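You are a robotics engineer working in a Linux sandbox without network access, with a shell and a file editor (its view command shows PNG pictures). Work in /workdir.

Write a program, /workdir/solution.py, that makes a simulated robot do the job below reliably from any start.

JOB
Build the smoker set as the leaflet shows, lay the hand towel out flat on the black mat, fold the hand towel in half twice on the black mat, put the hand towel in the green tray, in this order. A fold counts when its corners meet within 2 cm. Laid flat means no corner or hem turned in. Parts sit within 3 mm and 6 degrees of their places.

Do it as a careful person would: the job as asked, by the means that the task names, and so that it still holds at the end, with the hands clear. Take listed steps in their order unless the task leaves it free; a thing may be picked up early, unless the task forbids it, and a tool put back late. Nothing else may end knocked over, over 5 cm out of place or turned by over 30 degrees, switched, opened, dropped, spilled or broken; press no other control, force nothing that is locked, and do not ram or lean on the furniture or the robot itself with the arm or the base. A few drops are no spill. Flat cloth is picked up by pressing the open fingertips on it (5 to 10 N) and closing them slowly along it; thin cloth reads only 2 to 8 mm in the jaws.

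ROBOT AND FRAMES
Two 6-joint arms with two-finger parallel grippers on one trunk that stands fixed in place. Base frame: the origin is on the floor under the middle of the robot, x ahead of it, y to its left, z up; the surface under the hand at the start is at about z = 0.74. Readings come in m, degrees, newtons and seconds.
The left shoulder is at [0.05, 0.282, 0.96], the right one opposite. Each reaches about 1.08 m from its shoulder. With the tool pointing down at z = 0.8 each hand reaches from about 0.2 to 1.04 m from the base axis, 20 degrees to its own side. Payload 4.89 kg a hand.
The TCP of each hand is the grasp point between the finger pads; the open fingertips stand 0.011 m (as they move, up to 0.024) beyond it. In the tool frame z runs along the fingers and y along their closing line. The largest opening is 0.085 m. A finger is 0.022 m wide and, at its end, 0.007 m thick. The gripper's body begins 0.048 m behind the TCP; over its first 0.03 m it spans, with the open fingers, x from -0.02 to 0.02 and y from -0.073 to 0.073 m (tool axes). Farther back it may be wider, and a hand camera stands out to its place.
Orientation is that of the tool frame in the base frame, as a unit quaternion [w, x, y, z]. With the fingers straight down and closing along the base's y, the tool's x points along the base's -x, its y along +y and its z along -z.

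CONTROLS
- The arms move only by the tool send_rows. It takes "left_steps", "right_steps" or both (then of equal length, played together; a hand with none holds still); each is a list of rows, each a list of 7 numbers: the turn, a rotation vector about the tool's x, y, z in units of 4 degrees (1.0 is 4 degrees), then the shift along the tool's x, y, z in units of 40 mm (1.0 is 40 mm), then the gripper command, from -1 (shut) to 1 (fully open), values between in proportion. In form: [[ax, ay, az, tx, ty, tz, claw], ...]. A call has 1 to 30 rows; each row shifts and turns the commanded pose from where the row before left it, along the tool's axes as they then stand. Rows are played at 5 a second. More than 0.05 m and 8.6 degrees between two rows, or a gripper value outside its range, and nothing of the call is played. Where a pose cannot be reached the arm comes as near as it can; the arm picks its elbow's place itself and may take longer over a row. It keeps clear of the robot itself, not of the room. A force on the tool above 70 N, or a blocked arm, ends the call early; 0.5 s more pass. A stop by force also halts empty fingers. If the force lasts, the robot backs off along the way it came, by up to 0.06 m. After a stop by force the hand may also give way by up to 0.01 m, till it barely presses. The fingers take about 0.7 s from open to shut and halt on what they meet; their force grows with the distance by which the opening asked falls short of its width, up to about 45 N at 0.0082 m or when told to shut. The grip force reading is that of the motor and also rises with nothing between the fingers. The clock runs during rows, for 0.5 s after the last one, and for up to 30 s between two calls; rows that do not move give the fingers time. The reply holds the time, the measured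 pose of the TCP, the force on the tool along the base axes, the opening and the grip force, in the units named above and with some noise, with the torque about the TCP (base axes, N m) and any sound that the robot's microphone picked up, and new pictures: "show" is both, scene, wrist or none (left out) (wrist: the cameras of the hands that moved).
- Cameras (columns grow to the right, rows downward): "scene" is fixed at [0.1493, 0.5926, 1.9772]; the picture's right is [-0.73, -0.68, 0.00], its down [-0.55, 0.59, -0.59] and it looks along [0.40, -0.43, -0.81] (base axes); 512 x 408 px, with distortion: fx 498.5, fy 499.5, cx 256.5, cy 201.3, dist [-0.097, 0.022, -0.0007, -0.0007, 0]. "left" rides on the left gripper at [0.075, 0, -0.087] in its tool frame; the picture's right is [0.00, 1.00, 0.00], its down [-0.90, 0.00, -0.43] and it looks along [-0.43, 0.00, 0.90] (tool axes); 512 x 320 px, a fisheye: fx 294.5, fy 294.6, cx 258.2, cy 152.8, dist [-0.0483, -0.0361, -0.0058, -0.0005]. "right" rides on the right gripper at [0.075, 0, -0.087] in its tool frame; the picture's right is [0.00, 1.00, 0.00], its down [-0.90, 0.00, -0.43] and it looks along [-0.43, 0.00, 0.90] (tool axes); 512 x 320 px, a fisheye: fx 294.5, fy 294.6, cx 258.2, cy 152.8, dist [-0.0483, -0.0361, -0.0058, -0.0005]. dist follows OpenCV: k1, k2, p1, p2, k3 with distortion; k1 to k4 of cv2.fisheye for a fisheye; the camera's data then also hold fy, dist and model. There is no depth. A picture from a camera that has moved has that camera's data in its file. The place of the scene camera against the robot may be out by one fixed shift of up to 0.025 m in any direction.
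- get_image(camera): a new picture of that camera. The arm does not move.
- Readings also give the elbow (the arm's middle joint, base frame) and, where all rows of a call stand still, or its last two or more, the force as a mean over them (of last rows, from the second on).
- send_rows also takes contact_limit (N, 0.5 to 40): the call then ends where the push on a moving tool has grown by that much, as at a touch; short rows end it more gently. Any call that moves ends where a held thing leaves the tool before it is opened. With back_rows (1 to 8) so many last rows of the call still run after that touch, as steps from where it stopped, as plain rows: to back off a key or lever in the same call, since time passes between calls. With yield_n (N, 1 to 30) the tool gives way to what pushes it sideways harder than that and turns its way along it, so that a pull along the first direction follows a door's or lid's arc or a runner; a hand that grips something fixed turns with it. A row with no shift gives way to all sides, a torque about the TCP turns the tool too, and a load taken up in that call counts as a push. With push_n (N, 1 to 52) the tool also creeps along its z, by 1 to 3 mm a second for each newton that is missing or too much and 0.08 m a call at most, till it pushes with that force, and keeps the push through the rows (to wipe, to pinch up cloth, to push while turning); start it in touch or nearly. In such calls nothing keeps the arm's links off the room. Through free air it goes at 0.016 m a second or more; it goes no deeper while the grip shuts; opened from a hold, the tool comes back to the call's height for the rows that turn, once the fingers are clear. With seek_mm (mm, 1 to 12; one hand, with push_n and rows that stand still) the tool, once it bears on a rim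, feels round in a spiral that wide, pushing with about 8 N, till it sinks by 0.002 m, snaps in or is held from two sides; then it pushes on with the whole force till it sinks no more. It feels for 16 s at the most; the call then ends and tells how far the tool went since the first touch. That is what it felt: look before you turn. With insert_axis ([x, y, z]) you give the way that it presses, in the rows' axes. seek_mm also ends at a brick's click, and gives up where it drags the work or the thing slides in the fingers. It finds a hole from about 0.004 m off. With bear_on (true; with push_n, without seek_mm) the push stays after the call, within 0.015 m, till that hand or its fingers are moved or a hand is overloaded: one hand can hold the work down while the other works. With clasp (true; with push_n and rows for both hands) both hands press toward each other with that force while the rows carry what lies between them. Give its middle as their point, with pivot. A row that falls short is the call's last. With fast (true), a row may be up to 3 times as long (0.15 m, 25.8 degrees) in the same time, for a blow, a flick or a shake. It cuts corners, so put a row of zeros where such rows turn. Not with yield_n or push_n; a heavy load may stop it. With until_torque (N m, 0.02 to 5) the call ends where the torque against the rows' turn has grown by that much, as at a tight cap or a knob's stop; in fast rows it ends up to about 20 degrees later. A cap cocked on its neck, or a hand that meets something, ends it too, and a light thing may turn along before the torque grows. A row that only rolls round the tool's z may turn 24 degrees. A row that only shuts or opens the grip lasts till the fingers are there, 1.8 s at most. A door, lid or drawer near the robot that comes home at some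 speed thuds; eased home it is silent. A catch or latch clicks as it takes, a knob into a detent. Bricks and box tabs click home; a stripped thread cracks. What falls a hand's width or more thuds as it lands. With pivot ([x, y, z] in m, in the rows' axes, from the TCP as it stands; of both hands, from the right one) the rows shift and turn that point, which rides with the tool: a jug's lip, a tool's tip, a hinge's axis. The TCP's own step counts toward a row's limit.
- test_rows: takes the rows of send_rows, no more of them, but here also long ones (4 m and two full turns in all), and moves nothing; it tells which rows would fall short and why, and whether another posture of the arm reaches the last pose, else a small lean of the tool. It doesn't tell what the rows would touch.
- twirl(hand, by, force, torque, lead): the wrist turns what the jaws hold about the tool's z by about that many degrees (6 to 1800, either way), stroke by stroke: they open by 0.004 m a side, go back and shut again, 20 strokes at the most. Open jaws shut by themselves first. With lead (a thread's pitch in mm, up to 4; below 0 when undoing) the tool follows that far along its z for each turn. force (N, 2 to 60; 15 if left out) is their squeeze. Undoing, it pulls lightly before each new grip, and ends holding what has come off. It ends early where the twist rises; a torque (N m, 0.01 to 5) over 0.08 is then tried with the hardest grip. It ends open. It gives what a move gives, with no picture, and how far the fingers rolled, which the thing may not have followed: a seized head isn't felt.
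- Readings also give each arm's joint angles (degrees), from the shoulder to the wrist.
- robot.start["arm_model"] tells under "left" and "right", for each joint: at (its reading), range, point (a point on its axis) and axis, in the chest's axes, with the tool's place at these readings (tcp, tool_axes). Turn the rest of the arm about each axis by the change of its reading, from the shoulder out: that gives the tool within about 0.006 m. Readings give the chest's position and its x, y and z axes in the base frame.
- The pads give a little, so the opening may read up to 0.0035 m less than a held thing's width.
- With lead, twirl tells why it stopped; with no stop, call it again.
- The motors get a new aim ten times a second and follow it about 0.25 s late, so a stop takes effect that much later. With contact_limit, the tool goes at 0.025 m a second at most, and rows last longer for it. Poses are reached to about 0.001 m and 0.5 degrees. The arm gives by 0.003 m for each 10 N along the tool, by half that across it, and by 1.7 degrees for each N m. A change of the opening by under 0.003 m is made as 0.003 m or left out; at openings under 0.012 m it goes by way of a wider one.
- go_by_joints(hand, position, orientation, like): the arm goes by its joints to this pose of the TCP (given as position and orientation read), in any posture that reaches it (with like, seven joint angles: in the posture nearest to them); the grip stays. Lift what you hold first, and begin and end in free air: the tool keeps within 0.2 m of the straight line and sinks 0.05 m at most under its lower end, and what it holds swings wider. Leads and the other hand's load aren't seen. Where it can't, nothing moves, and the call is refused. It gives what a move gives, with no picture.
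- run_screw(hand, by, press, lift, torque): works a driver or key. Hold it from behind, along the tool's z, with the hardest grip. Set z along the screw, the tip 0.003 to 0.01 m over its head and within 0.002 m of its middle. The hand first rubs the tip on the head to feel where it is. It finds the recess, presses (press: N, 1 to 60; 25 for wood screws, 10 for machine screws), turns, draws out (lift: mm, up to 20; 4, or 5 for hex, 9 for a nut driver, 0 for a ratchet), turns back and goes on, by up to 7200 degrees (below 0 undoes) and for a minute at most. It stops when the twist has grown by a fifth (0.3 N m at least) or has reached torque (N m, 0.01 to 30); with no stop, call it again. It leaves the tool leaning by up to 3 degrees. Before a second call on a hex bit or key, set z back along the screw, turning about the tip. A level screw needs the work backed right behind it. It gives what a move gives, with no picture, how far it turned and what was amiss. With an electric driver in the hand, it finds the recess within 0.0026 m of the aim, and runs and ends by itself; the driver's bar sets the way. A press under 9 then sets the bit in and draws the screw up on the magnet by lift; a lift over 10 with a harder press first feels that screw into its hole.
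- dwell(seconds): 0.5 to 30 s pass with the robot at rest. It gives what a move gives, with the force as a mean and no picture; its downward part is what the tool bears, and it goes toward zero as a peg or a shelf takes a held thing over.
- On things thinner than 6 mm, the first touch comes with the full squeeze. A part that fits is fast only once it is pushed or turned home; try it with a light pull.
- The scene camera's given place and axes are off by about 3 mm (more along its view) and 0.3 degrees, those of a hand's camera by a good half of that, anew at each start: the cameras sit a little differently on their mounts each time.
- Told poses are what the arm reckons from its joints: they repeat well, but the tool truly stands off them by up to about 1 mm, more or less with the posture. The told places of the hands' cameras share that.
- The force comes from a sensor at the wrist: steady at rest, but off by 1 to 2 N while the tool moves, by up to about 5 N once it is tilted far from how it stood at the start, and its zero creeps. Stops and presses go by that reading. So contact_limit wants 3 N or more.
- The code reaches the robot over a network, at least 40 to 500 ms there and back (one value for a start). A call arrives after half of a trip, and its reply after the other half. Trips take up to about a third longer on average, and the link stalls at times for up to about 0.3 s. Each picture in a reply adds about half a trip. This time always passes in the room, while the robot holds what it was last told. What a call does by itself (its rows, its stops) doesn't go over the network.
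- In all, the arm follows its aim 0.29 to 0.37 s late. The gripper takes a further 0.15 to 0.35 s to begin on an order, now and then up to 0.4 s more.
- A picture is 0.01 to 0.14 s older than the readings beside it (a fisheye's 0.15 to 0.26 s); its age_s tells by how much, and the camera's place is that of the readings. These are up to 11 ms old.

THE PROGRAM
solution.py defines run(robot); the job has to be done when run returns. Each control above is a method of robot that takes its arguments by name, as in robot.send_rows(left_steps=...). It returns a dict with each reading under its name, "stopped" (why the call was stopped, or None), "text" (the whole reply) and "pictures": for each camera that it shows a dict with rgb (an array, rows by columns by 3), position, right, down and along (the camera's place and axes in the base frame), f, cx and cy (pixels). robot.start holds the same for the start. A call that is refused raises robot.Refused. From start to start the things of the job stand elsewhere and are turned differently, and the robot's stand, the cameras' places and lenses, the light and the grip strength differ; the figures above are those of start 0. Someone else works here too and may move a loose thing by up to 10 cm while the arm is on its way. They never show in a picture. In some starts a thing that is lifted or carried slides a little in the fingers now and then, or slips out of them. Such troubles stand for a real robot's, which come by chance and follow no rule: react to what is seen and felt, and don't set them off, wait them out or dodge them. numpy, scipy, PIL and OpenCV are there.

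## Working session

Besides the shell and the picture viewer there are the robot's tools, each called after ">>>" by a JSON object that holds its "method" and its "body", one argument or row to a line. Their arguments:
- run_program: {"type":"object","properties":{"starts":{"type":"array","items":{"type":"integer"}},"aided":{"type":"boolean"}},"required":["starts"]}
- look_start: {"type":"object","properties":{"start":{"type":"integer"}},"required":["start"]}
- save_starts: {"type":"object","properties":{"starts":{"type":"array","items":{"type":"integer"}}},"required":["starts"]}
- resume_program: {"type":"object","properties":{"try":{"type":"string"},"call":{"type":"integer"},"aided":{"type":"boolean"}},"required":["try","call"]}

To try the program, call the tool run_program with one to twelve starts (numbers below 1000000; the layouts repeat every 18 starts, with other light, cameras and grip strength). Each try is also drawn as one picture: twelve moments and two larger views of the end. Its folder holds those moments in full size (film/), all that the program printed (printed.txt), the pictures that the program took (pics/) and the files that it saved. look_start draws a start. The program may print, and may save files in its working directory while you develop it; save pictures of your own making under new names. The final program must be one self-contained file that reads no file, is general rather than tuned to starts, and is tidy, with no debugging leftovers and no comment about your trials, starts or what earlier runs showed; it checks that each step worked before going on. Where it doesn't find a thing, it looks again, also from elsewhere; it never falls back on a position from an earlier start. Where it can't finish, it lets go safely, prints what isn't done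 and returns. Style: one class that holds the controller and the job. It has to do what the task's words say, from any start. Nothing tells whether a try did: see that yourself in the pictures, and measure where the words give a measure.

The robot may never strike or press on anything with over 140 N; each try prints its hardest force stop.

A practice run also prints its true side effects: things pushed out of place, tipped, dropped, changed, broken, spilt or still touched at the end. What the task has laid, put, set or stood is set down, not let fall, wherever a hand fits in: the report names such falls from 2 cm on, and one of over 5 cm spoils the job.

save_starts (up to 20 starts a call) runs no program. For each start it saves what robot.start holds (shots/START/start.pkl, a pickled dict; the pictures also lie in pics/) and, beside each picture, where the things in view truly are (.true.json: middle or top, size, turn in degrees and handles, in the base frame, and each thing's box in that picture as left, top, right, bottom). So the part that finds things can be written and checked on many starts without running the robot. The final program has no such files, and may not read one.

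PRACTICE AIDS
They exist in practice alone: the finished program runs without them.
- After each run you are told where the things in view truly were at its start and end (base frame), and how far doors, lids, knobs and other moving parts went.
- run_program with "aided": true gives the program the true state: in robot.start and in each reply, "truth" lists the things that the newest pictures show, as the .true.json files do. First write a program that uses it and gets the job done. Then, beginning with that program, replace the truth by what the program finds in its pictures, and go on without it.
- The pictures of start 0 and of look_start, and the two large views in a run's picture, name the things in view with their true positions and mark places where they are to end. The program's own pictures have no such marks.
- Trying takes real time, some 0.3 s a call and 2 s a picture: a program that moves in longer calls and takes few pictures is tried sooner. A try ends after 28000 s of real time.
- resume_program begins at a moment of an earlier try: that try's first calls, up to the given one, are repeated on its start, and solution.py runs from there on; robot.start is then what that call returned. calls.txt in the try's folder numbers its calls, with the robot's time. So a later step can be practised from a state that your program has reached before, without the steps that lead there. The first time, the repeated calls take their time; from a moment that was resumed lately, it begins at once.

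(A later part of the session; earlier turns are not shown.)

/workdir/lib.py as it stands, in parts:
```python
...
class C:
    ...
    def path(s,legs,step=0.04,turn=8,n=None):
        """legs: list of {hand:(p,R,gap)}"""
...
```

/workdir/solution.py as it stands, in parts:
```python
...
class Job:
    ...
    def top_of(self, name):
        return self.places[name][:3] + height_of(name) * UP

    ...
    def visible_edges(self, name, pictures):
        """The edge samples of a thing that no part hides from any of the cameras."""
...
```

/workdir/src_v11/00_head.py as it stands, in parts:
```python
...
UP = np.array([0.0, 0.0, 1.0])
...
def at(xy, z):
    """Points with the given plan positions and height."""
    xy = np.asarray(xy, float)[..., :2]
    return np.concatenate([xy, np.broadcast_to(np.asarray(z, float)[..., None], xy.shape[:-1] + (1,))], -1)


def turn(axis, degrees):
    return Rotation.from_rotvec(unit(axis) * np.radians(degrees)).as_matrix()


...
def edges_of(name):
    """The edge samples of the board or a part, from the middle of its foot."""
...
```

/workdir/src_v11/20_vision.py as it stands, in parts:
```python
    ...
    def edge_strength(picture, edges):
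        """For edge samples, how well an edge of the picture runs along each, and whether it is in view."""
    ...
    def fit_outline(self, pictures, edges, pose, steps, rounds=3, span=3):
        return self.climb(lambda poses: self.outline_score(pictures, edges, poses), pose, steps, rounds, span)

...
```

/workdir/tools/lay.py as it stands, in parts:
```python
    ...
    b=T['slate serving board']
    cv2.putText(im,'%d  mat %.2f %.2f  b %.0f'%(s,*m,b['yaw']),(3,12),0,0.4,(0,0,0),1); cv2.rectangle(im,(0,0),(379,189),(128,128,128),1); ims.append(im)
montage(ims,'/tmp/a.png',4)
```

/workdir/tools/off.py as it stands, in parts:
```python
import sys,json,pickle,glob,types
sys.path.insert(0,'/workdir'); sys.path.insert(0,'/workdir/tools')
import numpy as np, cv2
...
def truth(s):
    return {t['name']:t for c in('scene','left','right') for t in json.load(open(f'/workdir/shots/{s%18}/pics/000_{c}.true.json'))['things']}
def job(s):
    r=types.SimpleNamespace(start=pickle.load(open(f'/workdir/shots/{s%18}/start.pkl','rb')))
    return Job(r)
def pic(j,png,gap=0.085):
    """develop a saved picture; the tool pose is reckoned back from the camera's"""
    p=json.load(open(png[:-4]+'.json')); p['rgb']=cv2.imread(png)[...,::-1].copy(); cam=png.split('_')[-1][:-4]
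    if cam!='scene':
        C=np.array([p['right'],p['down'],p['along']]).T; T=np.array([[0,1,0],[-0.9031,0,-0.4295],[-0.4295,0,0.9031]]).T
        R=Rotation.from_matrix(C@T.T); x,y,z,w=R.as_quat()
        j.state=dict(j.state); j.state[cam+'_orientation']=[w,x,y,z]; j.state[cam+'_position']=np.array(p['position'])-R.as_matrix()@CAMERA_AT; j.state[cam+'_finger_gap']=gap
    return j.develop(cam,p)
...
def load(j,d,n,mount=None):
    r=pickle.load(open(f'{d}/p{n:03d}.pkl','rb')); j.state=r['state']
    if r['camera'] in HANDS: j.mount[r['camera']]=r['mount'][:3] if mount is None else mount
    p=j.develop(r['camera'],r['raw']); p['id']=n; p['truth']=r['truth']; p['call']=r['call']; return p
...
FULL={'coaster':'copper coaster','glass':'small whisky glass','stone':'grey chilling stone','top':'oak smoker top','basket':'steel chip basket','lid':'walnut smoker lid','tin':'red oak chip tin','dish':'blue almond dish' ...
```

>>> {"method": "run_program", "body": {
  "starts": [178,36,192,193,195,199,201,202,205,206,207,209],
  "aided": true
}}

```text
start 178: the program ran to its end; ended at 587 s after 249 calls; force stops 0; side effects: none; picture: runs/022_start178/film.png
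truly, at the start (base frame, m): slate serving board middle [0.77, 0.005, 0.747], turned 57.0 degrees; copper coaster middle [0.533, 0.16, 0.748], turned -117.0 degrees; small whisky glass middle [0.58, 0.053, 0.78], turned -103.0 degrees; grey chilling stone middle [0.444, 0.217, 0.752], turned 55.0 degrees; oak smoker top middle [0.471, 0.025, 0.759], turned -79.0 degrees; steel chip basket middle [0.589, 0.239, 0.751], turned -37.0 degrees; walnut smoker lid middle [0.425, 0.141, 0.757], turned -121.0 degrees; red oak chip tin middle [0.526, -0.136, 0.763], turned -174.0 degrees; blue almond dish middle [0.602, -0.045, 0.754], turned 64.0 degrees; hand towel middle [0.523, 0.826, 0.757], its own corners [[0.487, 0.865, 0.743], [0.453, 0.765, 0.745], [0.491, 0.723, 0.763], [0.521, 0.874, 0.767]], 35% lying open; black mat top [0.605, 0.445, 0.742], turned -90.0 degrees; tray top [0.787, 0.773, 0.744], turned -105.0 degrees
truly, at the end (base frame, m): slate serving board middle [0.77, 0.005, 0.747], turned 57.0 degrees; copper coaster middle [0.771, 0.005, 0.756], turned -160.0 degrees; small whisky glass middle [0.769, 0.005, 0.792], turned -116.0 degrees; grey chilling stone middle [0.769, 0.005, 0.776], turned 57.0 degrees; oak smoker top middle [0.769, 0.005, 0.843], turned -92.0 degrees; steel chip basket middle [0.77, 0.005, 0.861], turned -59.0 degrees; walnut smoker lid middle [0.77, 0.005, 0.879], turned -150.0 degrees; red oak chip tin middle [0.725, -0.063, 0.771], turned -124.0 degrees; blue almond dish middle [0.814, 0.072, 0.762], turned -39.0 degrees; hand towel middle [0.523, 0.826, 0.757], its own corners [[0.487, 0.865, 0.743], [0.453, 0.765, 0.745], [0.491, 0.723, 0.763], [0.521, 0.874, 0.767]], 35% lying open; black mat top [0.605, 0.445,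 0.742], turned -90.0 degrees; tray top [0.787, 0.773, 0.744], turned -105.0 degrees; pink gift box right front ear middle [0.487, -0.431, 0.741], turned to -0.0 degrees (shut 90.0, open 0.0); pink gift box front wall middle [0.59, -0.43, 0.741], turned to -0.0 degrees (shut 90.0, open 0.0); pink gift box wall top middle [0.59, -0.4, 0.741], turned to -0.0 degrees (shut 90.0, open 0.0); pink gift box inner wall middle [0.59, -0.371, 0.741], turned to -0.0 degrees (shut 90.0, open 0.0)
truly, parts that move: pink gift box inner wall turns from 90 (shut) to 0 (open) degrees: -0 at the start, -0 to -0 on the way, -0 at the end; pink gift box wall top turns from 90 (shut) to 0 (open) degrees: -0 at the start, -0 to -0 on the way, -0 at the end; pink gift box right front ear turns from 90 (shut) to 0 (open) degrees: -0 at the start, -0 to -0 on the way, -0 at the end; pink gift box front wall turns from 90 (shut) to 0 (open) degrees: -0 at the start, -0 to -0 on the way, -0 at the end; pink gift box left front ear turns from 90 (shut) to 0 (open) degrees: -0 at the start, -0 to -0 on the way, -0 at the end; pink gift box right back ear turns from 90 (shut) to 0 (open) degrees: 0 at the start, 0 to 0 on the way, 0 at the end
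strays 71 ['tin']
strays 193 ['lid', 'tin']
strays 274 ['tin']
strays 346 ['tin']
strays 417 ['tin']
Not done: build the smoker set; lay the hand towel out flat; fold it in half twice; put it folded in the green tray. Stopped because practice time cap.

start 36: the program ran to its end; ended at 564 s after 261 calls; force stops 0; side effects: none; picture: runs/022_start36/film.png
truly, at the start (base frame, m): slate serving board middle [0.845, -0.319, 0.747], turned -100.0 degrees; copper coaster middle [0.674, -0.216, 0.748], turned 95.0 degrees; small whisky glass middle [0.725, -0.334, 0.78], turned -87.0 degrees; grey chilling stone middle [0.605, -0.462, 0.752], turned -10.0 degrees; oak smoker top middle [0.637, -0.341, 0.759], turned -89.0 degrees; steel chip basket middle [0.73, -0.15, 0.751], turned -5.0 degrees; walnut smoker lid middle [0.593, -0.198, 0.757], turned 5.0 degrees; red oak chip tin middle [0.674, -0.575, 0.763], turned 80.0 degrees; blue almond dish middle [0.702, -0.471, 0.754], turned -74.0 degrees; hand towel middle [0.672, 0.35, 0.757], its own corners [[0.653, 0.395, 0.743], [0.581, 0.328, 0.745], [0.612, 0.242, 0.75], [0.725, 0.366, 0.769]], 41% lying open; black mat top [0.755, 0.045, 0.742], turned -90.0 degrees; tray top [0.905, 0.388, 0.744], turned -88.0 degrees
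truly, at the end (base frame, m): slate serving board middle [0.845, -0.319, 0.747], turned -100.0 degrees; copper coaster middle [0.845, -0.319, 0.756], turned 85.0 degrees; small whisky glass middle [0.845, -0.319, 0.792], turned -87.0 degrees; grey chilling stone middle [0.845, -0.319, 0.776], turned -10.0 degrees; oak smoker top middle [0.845, -0.319, 0.843], turned -78.0 degrees; steel chip basket middle [0.845, -0.319, 0.861], turned -15.0 degrees; walnut smoker lid middle [0.844, -0.319, 0.879], turned -4.0 degrees; red oak chip tin middle [0.831, -0.398, 0.771], turned -102.0 degrees; blue almond dish middle [0.679, -0.539, 0.754], turned -78.0 degrees; hand towel middle [0.672, 0.35, 0.757], its own corners [[0.653, 0.395, 0.743], [0.581, 0.328, 0.745], [0.612, 0.242, 0.75], [0.725, 0.366, 0.769]], 41% lying open; black mat top [0.755, 0.045, 0.742], turned -90.0 degrees; tray top [0.905, 0.388, 0.744], turned -88.0 degrees
truly, parts that move: pink gift box inner wall turns from 90 (shut) to 0 (open) degrees: -0 at the start, -0 to -0 on the way, -0 at the end; pink gift box wall top turns from 90 (shut) to 0 (open) degrees: -0 at the start, -0 to -0 on the way, -0 at the end; pink gift box front wall turns from 90 (shut) to 0 (open) degrees: -0 at the start, -0 to -0 on the way, -0 at the end; pink gift box left front ear turns from 90 (shut) to 0 (open) degrees: -0 at the start, -0 to -0 on the way, -0 at the end; pink gift box right front ear turns from 90 (shut) to 0 (open) degrees: -0 at the start, -0 to -0 on the way, -0 at the end
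strays 55 ['tin']
strays 138 ['tin']
strays 268 ['tin']
strays 338 ['tin']
strays 408 ['tin']
Not done: build the smoker set; lay the hand towel out flat; fold it in half twice; put it folded in the green tray. Stopped because practice time cap.

start 192: the program ran to its end; ended at 580 s after 254 calls; force stops 0; side effects: none; picture: runs/022_start192/film.png
truly, at the start (base frame, m): slate serving board middle [0.884, -0.352, 0.747], turned -159.0 degrees; copper coaster middle [0.628, -0.496, 0.748], turned -176.0 degrees; small whisky glass middle [0.69, -0.285, 0.78], turned -88.0 degrees; grey chilling stone middle [0.664, -0.197, 0.752], turned -123.0 degrees; oak smoker top middle [0.552, -0.388, 0.759], turned 113.0 degrees; steel chip basket middle [0.576, -0.203, 0.751], turned 143.0 degrees; walnut smoker lid middle [0.565, -0.289, 0.757], turned -20.0 degrees; red oak chip tin middle [0.504, -0.503, 0.763], turned 85.0 degrees; blue almond dish middle [0.753, -0.5, 0.754], turned -118.0 degrees; hand towel middle [0.592, 0.36, 0.757], its own corners [[0.569, 0.405, 0.743], [0.505, 0.327, 0.746], [0.531, 0.271, 0.76], [0.604, 0.407, 0.764]], 36% lying open; black mat top [0.655, 0.045, 0.742], turned -90.0 degrees; tray top [0.841, 0.362, 0.744], turned -107.0 degrees; leaflet middle [0.924, -0.03, 0.873], turned -90.0 degrees; green tray middle [0.841, 0.362, 0.75], turned -107.0 degrees
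truly, at the end (base frame, m): slate serving board middle [0.884, -0.352, 0.747], turned -159.0 degrees; copper coaster middle [0.884, -0.353, 0.756], turned -165.0 degrees; small whisky glass middle [0.884, -0.351, 0.792], turned -97.0 degrees; grey chilling stone middle [0.885, -0.351, 0.776], turned -69.0 degrees; oak smoker top middle [0.884, -0.352, 0.843], turned 114.0 degrees; steel chip basket middle [0.884, -0.352, 0.861], turned 133.0 degrees; walnut smoker lid middle [0.883, -0.352, 0.879], turned -30.0 degrees; red oak chip tin middle [0.808, -0.381, 0.771], turned -160.0 degrees; blue almond dish middle [0.961, -0.323, 0.762], turned 124.0 degrees; hand towel middle [0.592, 0.36, 0.757], its own corners [[0.569, 0.405, 0.743], [0.505, 0.327, 0.746], [0.531, 0.271, 0.76], [0.604, 0.407, 0.764]], 36% lying open; black mat top [0.655, 0.045, 0.742], turned -90.0 degrees; tray top [0.841, 0.362, 0.744], turned -107.0 degrees
truly, parts that move: pink gift box inner wall turns from 90 (shut) to 0 (open) degrees: -0 at the start, -0 to -0 on the way, -0 at the end; pink gift box wall top turns from 90 (shut) to 0 (open) degrees: -0 at the start, -0 to -0 on the way, -0 at the end; pink gift box front wall turns from 90 (shut) to 0 (open) degrees: -0 at the start, -0 to -0 on the way, -0 at the end; pink gift box right front ear turns from 90 (shut) to 0 (open) degrees: -0 at the start, -0 to -0 on the way, -0 at the end; pink gift box left front ear turns from 90 (shut) to 0 (open) degrees: -0 at the start, -0 to -0 on the way, -0 at the end
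strays 59 ['tin']
strays 145 ['tin']
strays 264 ['tin']
strays 335 ['tin']
strays 405 ['tin']
Not done: build the smoker set; lay the hand towel out flat; fold it in half twice; put it folded in the green tray. Stopped because practice time cap.

start 193: the program ran to its end; ended at 549 s after 250 calls; force stops 0; side effects: none; picture: runs/022_start193/film.png
truly, at the start (base frame, m): slate serving board middle [0.815, -0.29, 0.747], turned -90.0 degrees; copper coaster middle [0.673, -0.226, 0.748], turned -164.0 degrees; small whisky glass middle [0.815, -0.493, 0.78], turned 119.0 degrees; grey chilling stone middle [0.716, -0.311, 0.752], turned -93.0 degrees; oak smoker top middle [0.691, -0.537, 0.759], turned -68.0 degrees; steel chip basket middle [0.649, -0.149, 0.751], turned 52.0 degrees; walnut smoker lid middle [0.588, -0.268, 0.757], turned -115.0 degrees; red oak chip tin middle [0.57, -0.359, 0.763], turned -144.0 degrees; blue almond dish middle [0.683, -0.418, 0.754], turned -74.0 degrees; hand towel middle [0.624, 0.362, 0.758], its own corners [[0.601, 0.412, 0.743], [0.537, 0.327, 0.746], [0.565, 0.273, 0.761], [0.639, 0.408, 0.762]], 35% lying open; black mat top [0.705, 0.045, 0.742], turned -90.0 degrees; tray top [0.87, 0.373, 0.744], turned -99.0 degrees
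truly, at the end (base frame, m): slate serving board middle [0.815, -0.29, 0.747], turned -90.0 degrees; copper coaster middle [0.814, -0.291, 0.756], turned -145.0 degrees; small whisky glass middle [0.815, -0.291, 0.792], turned 139.0 degrees; grey chilling stone middle [0.815, -0.291, 0.776], turned -85.0 degrees; oak smoker top middle [0.815, -0.291, 0.843], turned -49.0 degrees; steel chip basket middle [0.815, -0.291, 0.861], turned 42.0 degrees; walnut smoker lid middle [0.816, -0.291, 0.879], turned -145.0 degrees; red oak chip tin middle [0.814, -0.372, 0.771], turned -91.0 degrees; blue almond dish middle [0.815, -0.211, 0.762], turned -144.0 degrees; hand towel middle [0.624, 0.362, 0.758], its own corners [[0.601, 0.412, 0.743], [0.537, 0.327, 0.746], [0.565, 0.273, 0.761], [0.639, 0.408, 0.762]], 35% lying open; black mat top [0.705, 0.045, 0.742], turned -90.0 degrees; tray top [0.87, 0.373, 0.744], turned -99.0 degrees
truly, parts that move: pink gift box inner wall turns from 90 (shut) to 0 (open) degrees: -0 at the start, -0 to -0 on the way, -0 at the end; pink gift box wall top turns from 90 (shut) to 0 (open) degrees: -0 at the start, -0 to -0 on the way, -0 at the end; pink gift box left front ear turns from 90 (shut) to 0 (open) degrees: -0 at the start, -0 to -0 on the way, -0 at the end; pink gift box front wall turns from 90 (shut) to 0 (open) degrees: -0 at the start, -0 to -0 on the way, -0 at the end; pink gift box right front ear turns from 90 (shut) to 0 (open) degrees: -0 at the start, -0 to -0 on the way, -0 at the end
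strays 60 ['tin']
strays 144 ['tin']
strays 316 ['tin']
strays 383 ['tin']
Not done: build the smoker set; lay the hand towel out flat; fold it in half twice; put it folded in the green tray. Stopped because this practice try ends after the smoker set.

start 195: the program ran to its end; ended at 564 s after 231 calls; force stops 0; side effects: none; picture: runs/022_start195/film.png
truly, at the start (base frame, m): slate serving board middle [0.795, -0.292, 0.747], turned -92.0 degrees; copper coaster middle [0.658, -0.265, 0.748], turned -91.0 degrees; small whisky glass middle [0.697, -0.359, 0.78], turned -95.0 degrees; grey chilling stone middle [0.542, -0.167, 0.752], turned 12.0 degrees; oak smoker top middle [0.597, -0.361, 0.759], turned 136.0 degrees; steel chip basket middle [0.647, -0.187, 0.751], turned -152.0 degrees; walnut smoker lid middle [0.563, -0.242, 0.757], turned 51.0 degrees; red oak chip tin middle [0.573, -0.472, 0.763], turned 51.0 degrees; blue almond dish middle [0.713, -0.497, 0.754], turned 43.0 degrees; hand towel middle [0.624, 0.294, 0.757], its own corners [[0.605, 0.339, 0.743], [0.533, 0.271, 0.745], [0.564, 0.188, 0.751], [0.682, 0.302, 0.77]], 40% lying open; black mat top [0.705, 0.045, 0.742], turned -90.0 degrees; tray top [0.904, 0.358, 0.744], turned -96.0 degrees; green tray middle [0.904, 0.358, 0.75], turned -96.0 degrees
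truly, at the end (base frame, m): slate serving board middle [0.795, -0.292, 0.747], turned -92.0 degrees; copper coaster middle [0.796, -0.291, 0.756], turned -63.0 degrees; small whisky glass middle [0.795, -0.292, 0.792], turned -87.0 degrees; grey chilling stone middle [0.795, -0.292, 0.776], turned -94.0 degrees; oak smoker top middle [0.795, -0.292, 0.843], turned 145.0 degrees; steel chip basket middle [0.795, -0.291, 0.861], turned -164.0 degrees; walnut smoker lid middle [0.795, -0.292, 0.879], turned 40.0 degrees; red oak chip tin middle [0.793, -0.372, 0.771], turned -93.0 degrees; blue almond dish middle [0.713, -0.497, 0.754], turned 43.0 degrees; hand towel middle [0.624, 0.294, 0.757], its own corners [[0.605, 0.339, 0.743], [0.533, 0.271, 0.745], [0.564, 0.188, 0.751], [0.682, 0.302, 0.77]], 40% lying open; black mat top [0.705, 0.045, 0.742], turned -90.0 degrees; tray top [0.904, 0.358, 0.744], turned -96.0 degrees
truly, parts that move: pink gift box inner wall turns from 90 (shut) to 0 (open) degrees: -0 at the start, -0 to -0 on the way, -0 at the end; pink gift box wall top turns from 90 (shut) to 0 (open) degrees: -0 at the start, -0 to -0 on the way, -0 at the end; pink gift box right front ear turns from 90 (shut) to 0 (open) degrees: -0 at the start, -0 to -0 on the way, -0 at the end; pink gift box front wall turns from 90 (shut) to 0 (open) degrees: -0 at the start, -0 to -0 on the way, -0 at the end; pink gift box left front ear turns from 90 (shut) to 0 (open) degrees: -0 at the start, -0 to -0 on the way, -0 at the end
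strays 74 ['tin']
strays 256 ['tin']
strays 332 ['tin']
strays 407 ['tin']
Not done: build the smoker set; lay the hand towel out flat; fold it in half twice; put it folded in the green tray. Stopped because practice time cap.

start 199: the program ran to its end; ended at 562 s after 245 calls; force stops 0; side effects: none; picture: runs/022_start199/film.png
truly, at the start (base frame, m): slate serving board middle [0.715, -0.29, 0.747], turned -90.0 degrees; copper coaster middle [0.554, -0.232, 0.748], turned -7.0 degrees; small whisky glass middle [0.595, -0.525, 0.78], turned 121.0 degrees; grey chilling stone middle [0.455, -0.248, 0.752], turned -104.0 degrees; oak smoker top middle [0.506, -0.389, 0.759], turned 176.0 degrees; steel chip basket middle [0.62, -0.174, 0.751], turned 91.0 degrees; walnut smoker lid middle [0.468, -0.184, 0.757], turned -123.0 degrees; red oak chip tin middle [0.624, -0.397, 0.763], turned 145.0 degrees; blue almond dish middle [0.467, -0.538, 0.754], turned -152.0 degrees; hand towel middle [0.52, 0.378, 0.757], its own corners [[0.501, 0.424, 0.743], [0.434, 0.347, 0.746], [0.456, 0.289, 0.754], [0.533, 0.421, 0.775]], 35% lying open; black mat top [0.605, 0.045, 0.742], turned -90.0 degrees; tray top [0.798, 0.36, 0.744], turned -81.0 degrees; leaflet middle [0.874, -0.03, 0.873], turned -90.0 degrees; green tray middle [0.798, 0.36, 0.75], turned -81.0 degrees
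truly, at the end (base frame, m): slate serving board middle [0.715, -0.29, 0.747], turned -90.0 degrees; copper coaster middle [0.715, -0.289, 0.756], turned -17.0 degrees; small whisky glass middle [0.716, -0.289, 0.792], turned 154.0 degrees; grey chilling stone middle [0.716, -0.289, 0.776], turned 178.0 degrees; oak smoker top middle [0.716, -0.29, 0.843], turned -174.0 degrees; steel chip basket middle [0.716, -0.289, 0.861], turned 81.0 degrees; walnut smoker lid middle [0.716, -0.289, 0.879], turned -128.0 degrees; red oak chip tin middle [0.716, -0.37, 0.771], turned -90.0 degrees; blue almond dish middle [0.714, -0.208, 0.762], turned 158.0 degrees; hand towel middle [0.52, 0.378, 0.757], its own corners [[0.501, 0.424, 0.743], [0.434, 0.347, 0.746], [0.456, 0.289, 0.754], [0.533, 0.421, 0.775]], 35% lying open; black mat top [0.605, 0.045, 0.742], turned -90.0 degrees; tray top [0.798, 0.36, 0.744], turned -81.0 degrees; green tray middle [0.798, 0.36, 0.75], turned -81.0 degrees
truly, parts that move: pink gift box inner wall turns from 90 (shut) to 0 (open) degrees: -0 at the start, -0 to -0 on the way, -0 at the end; pink gift box wall top turns from 90 (shut) to 0 (open) degrees: -0 at the start, -0 to -0 on the way, -0 at the end; pink gift box front wall turns from 90 (shut) to 0 (open) degrees: -0 at the start, -0 to -0 on the way, -0 at the end; pink gift box left front ear turns from 90 (shut) to 0 (open) degrees: -0 at the start, -0 to -0 on the way, -0 at the end; pink gift box right front ear turns from 90 (shut) to 0 (open) degrees: -0 at the start, -0 to -0 on the way, -0 at the end
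strays 386 ['tin']
Not done: build the smoker set; lay the hand towel out flat; fold it in half twice; put it folded in the green tray. Stopped because this practice try ends after the smoker set.

start 201: the program ran to its end; ended at 563 s after 236 calls; force stops 0; side effects: none; picture: runs/022_start201/film.png
truly, at the start (base frame, m): slate serving board middle [0.715, -0.24, 0.747], turned -90.0 degrees; copper coaster middle [0.625, -0.453, 0.748], turned 21.0 degrees; small whisky glass middle [0.588, -0.261, 0.78], turned 154.0 degrees; grey chilling stone middle [0.431, -0.188, 0.752], turned -177.0 degrees; oak smoker top middle [0.475, -0.27, 0.759], turned -100.0 degrees; steel chip basket middle [0.589, -0.18, 0.751], turned -142.0 degrees; walnut smoker lid middle [0.52, -0.502, 0.757], turned -2.0 degrees; red oak chip tin middle [0.52, -0.148, 0.763], turned 77.0 degrees; blue almond dish middle [0.524, -0.373, 0.754], turned 20.0 degrees; hand towel middle [0.547, 0.412, 0.757], its own corners [[0.526, 0.46, 0.743], [0.464, 0.377, 0.745], [0.496, 0.312, 0.746], [0.558, 0.456, 0.775]], 36% lying open; black mat top [0.605, 0.095, 0.742], turned -90.0 degrees; tray top [0.767, 0.407, 0.744], turned -86.0 degrees; green tray middle [0.767, 0.407, 0.75], turned -86.0 degrees; leaflet middle [0.874, 0.02, 0.873], turned -90.0 degrees
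truly, at the end (base frame, m): slate serving board middle [0.715, -0.24, 0.747], turned -90.0 degrees; copper coaster middle [0.714, -0.239, 0.756], turned 42.0 degrees; small whisky glass middle [0.715, -0.241, 0.792], turned 155.0 degrees; grey chilling stone middle [0.715, -0.241, 0.776], turned 90.0 degrees; oak smoker top middle [0.715, -0.24, 0.843], turned -100.0 degrees; steel chip basket middle [0.715, -0.24, 0.861], turned -152.0 degrees; walnut smoker lid middle [0.714, -0.24, 0.879], turned 27.0 degrees; red oak chip tin middle [0.714, -0.322, 0.771], turned -89.0 degrees; blue almond dish middle [0.524, -0.373, 0.754], turned 20.0 degrees; hand towel middle [0.547, 0.412, 0.757], its own corners [[0.526, 0.46, 0.743], [0.464, 0.377, 0.745], [0.496, 0.312, 0.746], [0.558, 0.456, 0.775]], 36% lying open; black mat top [0.605, 0.095, 0.742], turned -90.0 degrees; tray top [0.767, 0.407, 0.744], turned -86.0 degrees; green tray middle [0.767, 0.407, 0.75], turned -86.0 degrees; pink gift box inner wall middle [0.59, -0.721, 0.741], turned to -0.0 degrees (shut 90.0, open 0.0)
truly, parts that move: pink gift box inner wall turns from 90 (shut) to 0 (open) degrees: -0 at the start, -0 to -0 on the way, -0 at the end; pink gift box wall top turns from 90 (shut) to 0 (open) degrees: -0 at the start, -0 to -0 on the way, -0 at the end; pink gift box front wall turns from 90 (shut) to 0 (open) degrees: -0 at the start, -0 to -0 on the way, -0 at the end; pink gift box left front ear turns from 90 (shut) to 0 (open) degrees: -0 at the start, -0 to -0 on the way, -0 at the end; pink gift box right front ear turns from 90 (shut) to 0 (open) degrees: -0 at the start, -0 to -0 on the way, -0 at the end
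strays 230 ['tin']
strays 348 ['tin']
Not done: build the smoker set; lay the hand towel out flat; fold it in half twice; put it folded in the green tray. Stopped because practice time cap.

start 202: the program ran to its end; ended at 572 s after 239 calls; force stops 0; side effects: none; picture: runs/022_start202/film.png
truly, at the start (base frame, m): slate serving board middle [0.785, -0.069, 0.749], turned -90.0 degrees; copper coaster middle [0.617, -0.142, 0.748], turned 33.0 degrees; small whisky glass middle [0.593, -0.475, 0.78], turned -13.0 degrees; grey chilling stone middle [0.691, -0.111, 0.752], turned 100.0 degrees; oak smoker top middle [0.589, -0.272, 0.759], turned 49.0 degrees; steel chip basket middle [0.538, -0.082, 0.751], turned -166.0 degrees; walnut smoker lid middle [0.81, -0.243, 0.757], turned -149.0 degrees; red oak chip tin middle [0.695, -0.406, 0.763], turned -150.0 degrees; blue almond dish middle [0.896, -0.296, 0.754], turned 30.0 degrees; hand towel middle [0.614, 0.477, 0.757], its own corners [[0.578, 0.515, 0.743], [0.543, 0.418, 0.746], [0.585, 0.372, 0.759], [0.614, 0.525, 0.771]], 36% lying open; black mat top [0.705, 0.145, 0.742], turned -90.0 degrees; tray top [0.864, 0.478, 0.744], turned -81.0 degrees
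truly, at the end (base frame, m): slate serving board middle [0.786, -0.154, 0.747], turned -90.0 degrees; copper coaster middle [0.786, -0.155, 0.756], turned 33.0 degrees; small whisky glass middle [0.786, -0.154, 0.792], turned 18.0 degrees; grey chilling stone middle [0.784, -0.154, 0.776], turned 90.0 degrees; oak smoker top middle [0.785, -0.154, 0.843], turned 60.0 degrees; steel chip basket middle [0.785, -0.155, 0.861], turned -176.0 degrees; walnut smoker lid middle [0.786, -0.155, 0.879], turned 170.0 degrees; red oak chip tin middle [0.786, -0.236, 0.771], turned -90.0 degrees; blue almond dish middle [0.896, -0.296, 0.754], turned 30.0 degrees; hand towel middle [0.614, 0.477, 0.757], its own corners [[0.578, 0.515, 0.743], [0.543, 0.418, 0.746], [0.585, 0.372, 0.759], [0.614, 0.525, 0.771]], 36% lying open; black mat top [0.705, 0.145, 0.742], turned -90.0 degrees; tray top [0.864, 0.478, 0.744], turned -81.0 degrees; pink gift box inner wall middle [0.69, -0.671, 0.741], turned to -0.0 degrees (shut 90.0, open 0.0); pink gift box right front ear middle [0.587, -0.731, 0.741], turned to -0.0 degrees (shut 90.0, open 0.0)
truly, parts that move: pink gift box inner wall turns from 90 (shut) to 0 (open) degrees: -0 at the start, -0 to -0 on the way, -0 at the end; pink gift box wall top turns from 90 (shut) to 0 (open) degrees: -0 at the start, -0 to -0 on the way, -0 at the end; pink gift box right front ear turns from 90 (shut) to 0 (open) degrees: -0 at the start, -0 to -0 on the way, -0 at the end; pink gift box front wall turns from 90 (shut) to 0 (open) degrees: -0 at the start, -0 to -0 on the way, -0 at the end; pink gift box left front ear turns from 90 (shut) to 0 (open) degrees: -0 at the start, -0 to -0 on the way, -0 at the end
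strays 290 ['tin']
strays 412 ['tin']
Not done: build the smoker set; lay the hand towel out flat; fold it in half twice; put it folded in the green tray. Stopped because practice time cap.

start 205: the program ran to its end; ended at 576 s after 255 calls; force stops 0; side effects: none; picture: runs/022_start205/film.png
truly, at the start (base frame, m): slate serving board middle [0.712, -0.285, 0.747], turned -90.0 degrees; copper coaster middle [0.479, -0.243, 0.748], turned 157.0 degrees; small whisky glass middle [0.579, -0.366, 0.78], turned 156.0 degrees; grey chilling stone middle [0.434, -0.368, 0.752], turned 95.0 degrees; oak smoker top middle [0.567, -0.494, 0.759], turned 24.0 degrees; steel chip basket middle [0.624, -0.189, 0.751], turned 3.0 degrees; walnut smoker lid middle [0.527, -0.165, 0.757], turned 2.0 degrees; red oak chip tin middle [0.501, -0.321, 0.763], turned 0.0 degrees; blue almond dish middle [0.814, -0.392, 0.754], turned -18.0 degrees; hand towel middle [0.516, 0.329, 0.76], its own corners [[0.492, 0.374, 0.743], [0.446, 0.267, 0.746], [0.474, 0.233, 0.772], [0.505, 0.372, 0.772]], 30% lying open; black mat top [0.605, 0.045, 0.742], turned -90.0 degrees; tray top [0.752, 0.368, 0.744], turned -90.0 degrees; green tray middle [0.752, 0.368, 0.75], turned -90.0 degrees; leaflet middle [0.874, -0.03, 0.873], turned -90.0 degrees
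truly, at the end (base frame, m): slate serving board middle [0.712, -0.285, 0.747], turned -90.0 degrees; copper coaster middle [0.711, -0.285, 0.756], turned -172.0 degrees; small whisky glass middle [0.712, -0.285, 0.792], turned 144.0 degrees; grey chilling stone middle [0.713, -0.285, 0.776], turned 92.0 degrees; oak smoker top middle [0.712, -0.285, 0.843], turned 45.0 degrees; steel chip basket middle [0.712, -0.285, 0.861], turned -8.0 degrees; walnut smoker lid middle [0.71, -0.285, 0.879], turned -8.0 degrees; red oak chip tin middle [0.71, -0.366, 0.771], turned -89.0 degrees; blue almond dish middle [0.712, -0.204, 0.762], turned -88.0 degrees; hand towel middle [0.516, 0.329, 0.76], its own corners [[0.492, 0.374, 0.743], [0.446, 0.267, 0.746], [0.474, 0.233, 0.772], [0.505, 0.372, 0.772]], 30% lying open; black mat top [0.605, 0.045, 0.742], turned -90.0 degrees; tray top [0.752, 0.368, 0.744], turned -90.0 degrees; green tray middle [0.752, 0.368, 0.75], turned -90.0 degrees
truly, parts that move: pink gift box inner wall turns from 90 (shut) to 0 (open) degrees: -0 at the start, -0 to -0 on the way, -0 at the end; pink gift box wall top turns from 90 (shut) to 0 (open) degrees: -0 at the start, -0 to -0 on the way, -0 at the end; pink gift box front wall turns from 90 (shut) to 0 (open) degrees: -0 at the start, -0 to -0 on the way, -0 at the end; pink gift box right front ear turns from 90 (shut) to 0 (open) degrees: -0 at the start, -0 to -0 on the way, -0 at the end
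strays 108 ['tin']
strays 342 ['tin']
strays 413 ['tin']
Not done: build the smoker set; lay the hand towel out flat; fold it in half twice; put it folded in the green tray. Stopped because practice time cap.

start 206: the program ran to its end; ended at 568 s after 272 calls; force stops 0; side effects: none; picture: runs/022_start206/film.png
truly, at the start (base frame, m): slate serving board middle [0.704, -0.176, 0.749], turned 96.0 degrees; copper coaster middle [0.573, -0.208, 0.748], turned 89.0 degrees; small whisky glass middle [0.478, -0.148, 0.78], turned 54.0 degrees; grey chilling stone middle [0.637, -0.403, 0.752], turned 1.0 degrees; oak smoker top middle [0.474, -0.269, 0.759], turned -80.0 degrees; steel chip basket middle [0.598, -0.322, 0.751], turned 105.0 degrees; walnut smoker lid middle [0.74, -0.378, 0.757], turned -24.0 degrees; red oak chip tin middle [0.561, -0.407, 0.763], turned -37.0 degrees; blue almond dish middle [0.446, -0.413, 0.754], turned 43.0 degrees; hand towel middle [0.529, 0.44, 0.758], its own corners [[0.492, 0.495, 0.743], [0.465, 0.381, 0.746], [0.482, 0.342, 0.749], [0.544, 0.464, 0.762]], 38% lying open; black mat top [0.605, 0.095, 0.742], turned -90.0 degrees; tray top [0.786, 0.426, 0.744], turned -89.0 degrees; leaflet middle [0.874, 0.02, 0.873], turned -90.0 degrees; green tray middle [0.786, 0.426, 0.75], turned -89.0 degrees
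truly, at the end (base frame, m): slate serving board middle [0.708, -0.205, 0.749], turned 97.0 degrees; copper coaster middle [0.707, -0.205, 0.757], turned 85.0 degrees; small whisky glass middle [0.708, -0.205, 0.793], turned 40.0 degrees; grey chilling stone middle [0.708, -0.205, 0.777], turned 8.0 degrees; oak smoker top middle [0.709, -0.205, 0.844], turned -73.0 degrees; steel chip basket middle [0.708, -0.205, 0.862], turned 107.0 degrees; walnut smoker lid middle [0.709, -0.205, 0.88], turned 23.0 degrees; red oak chip tin middle [0.561, -0.407, 0.763], turned -37.0 degrees; blue almond dish middle [0.446, -0.413, 0.754], turned 43.0 degrees; hand towel middle [0.529, 0.44, 0.758], its own corners [[0.492, 0.495, 0.743], [0.465, 0.381, 0.746], [0.482, 0.342, 0.749], [0.544, 0.464, 0.762]], 38% lying open; black mat top [0.605, 0.095, 0.742], turned -90.0 degrees; tray top [0.786, 0.426, 0.744], turned -89.0 degrees; green tray middle [0.786, 0.426, 0.75], turned -89.0 degrees; pink gift box inner wall middle [0.59, -0.721, 0.741], turned to -0.0 degrees (shut 90.0, open 0.0)
truly, parts that move: pink gift box inner wall turns from 90 (shut) to 0 (open) degrees: -0 at the start, -0 to -0 on the way, -0 at the end; pink gift box wall top turns from 90 (shut) to 0 (open) degrees: -0 at the start, -0 to -0 on the way, -0 at the end; pink gift box front wall turns from 90 (shut) to 0 (open) degrees: -0 at the start, -0 to -0 on the way, -0 at the end; pink gift box right front ear turns from 90 (shut) to 0 (open) degrees: -0 at the start, -0 to -0 on the way, -0 at the end; pink gift box left front ear turns from 90 (shut) to 0 (open) degrees: -0 at the start, -0 to -0 on the way, -0 at the end
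strays 56 ['tin']
strays 121 ['tin']
strays 185 ['tin']
strays 360 ['tin']
strays 477 ['tin']
Not done: build the smoker set; lay the hand towel out flat; fold it in half twice; put it folded in the green tray. Stopped because practice time cap.

start 207: the program ran to its end; ended at 588 s after 241 calls; force stops 0; side effects: none; picture: runs/022_start207/film.png
truly, at the start (base frame, m): slate serving board middle [0.815, -0.29, 0.747], turned -90.0 degrees; copper coaster middle [0.708, -0.284, 0.748], turned -101.0 degrees; small whisky glass middle [0.7, -0.373, 0.78], turned -81.0 degrees; grey chilling stone middle [0.612, -0.19, 0.752], turned -55.0 degrees; oak smoker top middle [0.595, -0.332, 0.759], turned -104.0 degrees; steel chip basket middle [0.696, -0.216, 0.751], turned -91.0 degrees; walnut smoker lid middle [0.615, -0.249, 0.757], turned -177.0 degrees; red oak chip tin middle [0.643, -0.475, 0.763], turned 125.0 degrees; blue almond dish middle [0.744, -0.532, 0.754], turned 78.0 degrees; hand towel middle [0.625, 0.39, 0.758], its own corners [[0.586, 0.431, 0.743], [0.553, 0.33, 0.746], [0.598, 0.286, 0.763], [0.625, 0.436, 0.767]], 36% lying open; black mat top [0.705, 0.045, 0.742], turned -90.0 degrees; tray top [0.906, 0.345, 0.744], turned -109.0 degrees
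truly, at the end (base frame, m): slate serving board middle [0.815, -0.29, 0.747], turned -90.0 degrees; copper coaster middle [0.816, -0.289, 0.756], turned -41.0 degrees; small whisky glass middle [0.815, -0.289, 0.792], turned -72.0 degrees; grey chilling stone middle [0.815, -0.289, 0.776], turned 2.0 degrees; oak smoker top middle [0.815, -0.289, 0.843], turned -94.0 degrees; steel chip basket middle [0.814, -0.289, 0.861], turned -102.0 degrees; walnut smoker lid middle [0.815, -0.289, 0.879], turned -177.0 degrees; red oak chip tin middle [0.816, -0.37, 0.771], turned -91.0 degrees; blue almond dish middle [0.816, -0.209, 0.762], turned 9.0 degrees; hand towel middle [0.625, 0.39, 0.758], its own corners [[0.586, 0.431, 0.743], [0.553, 0.33, 0.746], [0.598, 0.286, 0.763], [0.625, 0.436, 0.767]], 36% lying open; black mat top [0.705, 0.045, 0.742], turned -90.0 degrees; tray top [0.906, 0.345, 0.744], turned -109.0 degrees
truly, parts that move: pink gift box inner wall turns from 90 (shut) to 0 (open) degrees: -0 at the start, -0 to -0 on the way, -0 at the end; pink gift box wall top turns from 90 (shut) to 0 (open) degrees: -0 at the start, -0 to -0 on the way, -0 at the end; pink gift box front wall turns from 90 (shut) to 0 (open) degrees: -0 at the start, -0 to -0 on the way, -0 at the end; pink gift box right front ear turns from 90 (shut) to 0 (open) degrees: -0 at the start, -0 to -0 on the way, -0 at the end; pink gift box left front ear turns from 90 (shut) to 0 (open) degrees: -0 at the start, -0 to -0 on the way, -0 at the end
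strays 60 ['tin']
strays 149 ['tin']
strays 329 ['tin']
Not done: build the smoker set; lay the hand towel out flat; fold it in half twice; put it folded in the green tray. Stopped because practice time cap.

start 209: the program ran to its end; ended at 576 s after 234 calls; force stops 0; side effects: none; picture: runs/022_start209/film.png
truly, at the start (base frame, m): slate serving board middle [0.798, -0.357, 0.747], turned -91.0 degrees; copper coaster middle [0.694, -0.453, 0.748], turned -166.0 degrees; small whisky glass middle [0.65, -0.225, 0.78], turned 82.0 degrees; grey chilling stone middle [0.524, -0.204, 0.752], turned -21.0 degrees; oak smoker top middle [0.687, -0.355, 0.759], turned 78.0 degrees; steel chip basket middle [0.732, -0.2, 0.751], turned -128.0 degrees; walnut smoker lid middle [0.594, -0.31, 0.757], turned 152.0 degrees; red oak chip tin middle [0.608, -0.509, 0.763], turned -56.0 degrees; blue almond dish middle [0.703, -0.596, 0.754], turned 30.0 degrees; hand towel middle [0.622, 0.328, 0.757], its own corners [[0.589, 0.371, 0.743], [0.549, 0.275, 0.745], [0.602, 0.21, 0.76], [0.622, 0.375, 0.769]], 38% lying open; black mat top [0.705, -0.005, 0.742], turned -90.0 degrees; tray top [0.908, 0.307, 0.744], turned -84.0 degrees; green tray middle [0.908, 0.307, 0.75], turned -84.0 degrees
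truly, at the end (base frame, m): slate serving board middle [0.798, -0.357, 0.747], turned -91.0 degrees; copper coaster middle [0.798, -0.357, 0.756], turned 134.0 degrees; small whisky glass middle [0.798, -0.357, 0.792], turned 62.0 degrees; grey chilling stone middle [0.797, -0.357, 0.776], turned 5.0 degrees; oak smoker top middle [0.797, -0.357, 0.843], turned 77.0 degrees; steel chip basket middle [0.798, -0.357, 0.861], turned -108.0 degrees; walnut smoker lid middle [0.798, -0.358, 0.879], turned 143.0 degrees; red oak chip tin middle [0.798, -0.438, 0.771], turned -93.0 degrees; blue almond dish middle [0.8, -0.277, 0.762], turned -30.0 degrees; hand towel middle [0.622, 0.328, 0.757], its own corners [[0.589, 0.371, 0.743], [0.549, 0.275, 0.745], [0.602, 0.21, 0.76], [0.622, 0.375, 0.769]], 38% lying open; black mat top [0.705, -0.005, 0.742], turned -90.0 degrees; tray top [0.908, 0.307, 0.744], turned -84.0 degrees
truly, parts that move: pink gift box inner wall turns from 90 (shut) to 0 (open) degrees: -0 at the start, -0 to -0 on the way, -0 at the end; pink gift box wall top turns from 90 (shut) to 0 (open) degrees: -0 at the start, -0 to -0 on the way, -0 at the end; pink gift box right front ear turns from 90 (shut) to 0 (open) degrees: -0 at the start, -0 to -0 on the way, -0 at the end; pink gift box front wall turns from 90 (shut) to 0 (open) degrees: -0 at the start, -0 to -0 on the way, -0 at the end; pink gift box left front ear turns from 90 (shut) to 0 (open) degrees: -0 at the start, -0 to -0 on the way, -0 at the end
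strays 61 ['tin']
strays 156 ['tin']
strays 398 ['tin']
Not done: build the smoker set; lay the hand towel out flat; fold it in half twice; put it folded in the green tray. Stopped because practice time cap.
```

```bash
cd /workdir && cp solution_021.py solution.py && grep -n "def edge_score" -A32 src/20_vision.py; grep -n "^def edges_of" -A22 src/00_head.py; cat > /tmp/t.py <<'E'
import sys; sys.path.insert(0,'/workdir/tools')
from off import *
for s in (36,192,193,195,207,209,178,206):
    j=job(s); T=truth(s); j.table=0.74
    for n,f in FULL.items():
        if f in T: t=T[f]; j.places[n]=np.array([*t['centre'][:2],0.74,t['yaw']])
    for f in sorted(glob.glob(f'/workdir/runs/022_start{s}/pics/*right.png'))[8:60]:
        q=json.load(open(f[:-4]+'.json'))
        for n in ('tin','lid','top','dish','basket'):
            if abs(np.linalg.norm(np.array(q['position'])-j.top_of(n))-0.28)<0.003 and abs(q['position'][2]-j.top_of(n)[2]-0.277)<0.004:
                p=pic(j,f); place=j.places[n]; edges=j.visible_edges(n,[p])
                seen=j.edge_strength(p, edges @ turn(UP, place[3]).T + place[:3] * [[1], [0], [0]])[1]
                print(s,f[-13:-10],n,'%.2f %.2f'%(seen.sum()/len(edges_of(n)),j.fit_outline([p],edges,place,(0.0015,0.0015,0,0),2)[1]),end=' | ')
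    print()
E
python3 /tmp/t.py
```

```text
80:    def edge_score(self, pictures, edges, places, frames):
81-        """How well edge samples fit the pictures when they are put at each place with each set of axes."""
82-        placed = edges @ np.swapaxes(frames, -1, -2)[..., None, :, :] + places[..., None, None, :] * [[1], [0], [0]]
83-        results = [self.edge_strength(picture, placed) for picture in pictures]
84-        seen = sum(result[1].sum(-1) for result in results)
85-        return sum(result[0].sum(-1) for result in results) / np.maximum(seen, 0.5 * len(edges))
86-
87-    def outline_score(self, pictures, edges, poses):
88-        """The edge score of a level thing at each (x, y, z, yaw)."""
89-        frames = Rotation.from_rotvec(np.radians(poses[:, 3:]) * UP).as_matrix()
90-        return self.edge_score(pictures, edges, poses[:, :3], frames)
91-
92-    def fit_outline(self, pictures, edges, pose, steps, rounds=3, span=3):
93-        return self.climb(lambda poses: self.outline_score(pictures, edges, poses), pose, steps, rounds, span)
94-
95-    @staticmethod
96-    def edge_field(pictures, grid, z):
97-        """The edges that the pictures agree on in a level raster, as complex numbers of twice their direction."""
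98-        field, weight = 0, 0
99-        for picture in pictures:
100-            pixels = project(picture, at(grid, z))
101-            ahead, left = np.gradient(np.log(sample(picture["colour"], pixels) + 12), axis=(0, 1))
102-            doubled = ((ahead + 1j * left) ** 2).sum(-1)
103-            size = np.sqrt(np.abs(doubled)) + 1e-6
104-            seen = cv2.erode(sample(picture["clear"], pixels), disc(1)) > 0.99
105-            field, weight = field + seen * doubled / size / (size + 0.08), weight + seen
106-        return field / np.maximum(weight, 1.5)
107-
108-    def likely_poses(self, fields, grid, edges, yaws, count):
109-        """The (x, y, z, yaw) at which a level outline best matches edge fields, given by height."""
110-        pitch = np.linalg.norm(grid[1, 0] - grid[0, 0])
111-        edges = edges[~edges[:, 2].any(-1)]
112-        reach = int(np.linalg.norm(edges[:, 0, :2], axis=1).max() / pitch) + 2
194:def edges_of(name):
195-    """The edge samples of the board or a part, from the middle of its foot."""
196-    if name == "board":
197-        return np.concatenate([rectangle_edges(BOARD, BOARD_TOP)]
198-                              + [circle_edges(radius, BOARD_TOP, (along, 0)) for along, radius in RECESSES])
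199-    if name == "stone":
200-        top, foot = (rectangle_edges((STONE - 0.0005,) * 2, z, 9, 0.75) for z in (STONE - 0.0005, 0.0005))
201-        foot[:, 2, :2] = np.sign(foot[:, 0, :2]) * (1 - foot[:, 1, :2])
202-        return np.concatenate([top, foot])
203-    return np.concatenate([circle_edges(*rim) for rim in PARTS[name]["rims"]]
204-                          + [circle_edges(*foot, foot=True) for foot in PARTS[name]["feet"]])
205-
206-
207-def radius_at(name, heights):
208-    radii, levels = np.transpose(PROFILES[name])
209-    return np.interp(heights, levels, radii, left=0, right=0)
210-
211-
212-def outline_from(name, eye):
213-    """The edge samples that a round part shows to an eye; both are in the part's own frame."""
214-    edges = [circle_edges(radius, z, count=int(1000 * radius)) for radius, z in PROFILES[name]]
215-    heights = np.arange(0.002, PARTS[name]["height"], 0.006)
216-    for swing in np.array([-1, 1]) * np.degrees(np.arccos(min(1, PARTS[name]["radius"] / np.hypot(*eye[:2])))):
```

```bash
cd /workdir && sed -i 's/-0.277)<0.004/-0.268)<0.006/' /tmp/t.py && python3 /tmp/t.py
```

```text
36 032 tin 0.48 0.63 | 36 083 tin 0.48 0.64 | 36 123 top 0.78 0.54 | 36 125 basket 0.77 0.54 | 36 150 basket 0.76 0.53 | 
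192 035 tin 0.50 0.70 | 192 061 lid 0.75 0.43 | 192 087 tin 0.50 0.71 | 192 124 top 0.79 0.58 | 192 148 tin 0.50 0.70 | 
193 032 basket 0.77 0.67 | 193 035 tin 0.51 0.64 | 193 063 lid 0.74 0.45 | 193 088 basket 0.77 0.67 | 193 090 tin 0.50 0.66 | 193 130 top 0.78 0.57 | 193 154 basket 0.77 0.64 | 193 178 tin 0.50 0.52 | 
195 039 tin 0.50 0.62 | 195 104 top 0.78 0.58 | 195 129 basket 0.77 0.63 | 195 131 tin 0.49 0.64 | 195 168 tin 0.49 0.59 | 
207 032 tin 0.50 0.71 | 207 055 lid 0.75 0.42 | 207 083 tin 0.49 0.68 | 207 122 lid 0.73 0.41 | 207 122 top 0.78 0.58 | 207 169 tin 0.49 0.68 | 
209 033 tin 0.49 0.57 | 209 059 dish 0.75 0.62 | 209 125 top 0.78 0.57 | 209 127 lid 0.73 0.50 | 209 152 basket 0.77 0.67 | 209 154 lid 0.74 0.48 | 209 176 lid 0.74 0.50 | 209 179 dish 0.75 0.52 | 
178 041 tin 0.51 0.55 | 178 106 lid 0.75 0.03 | 178 108 tin 0.50 0.51 | 178 147 basket 0.78 0.49 | 178 149 tin 0.50 0.54 | 
206 032 lid 0.75 0.44 | 206 035 tin 0.51 0.52 | 206 072 lid 0.75 0.44 | 206 074 tin 0.50 0.56 | 206 077 dish 0.75 0.62 | 206 116 lid 0.75 0.49 | 206 118 tin 0.50 0.51 | 206 155 top 0.79 0.59 | 206 182 dish 0.00 0.00 | 206 182 basket 0.76 0.65 | 
```

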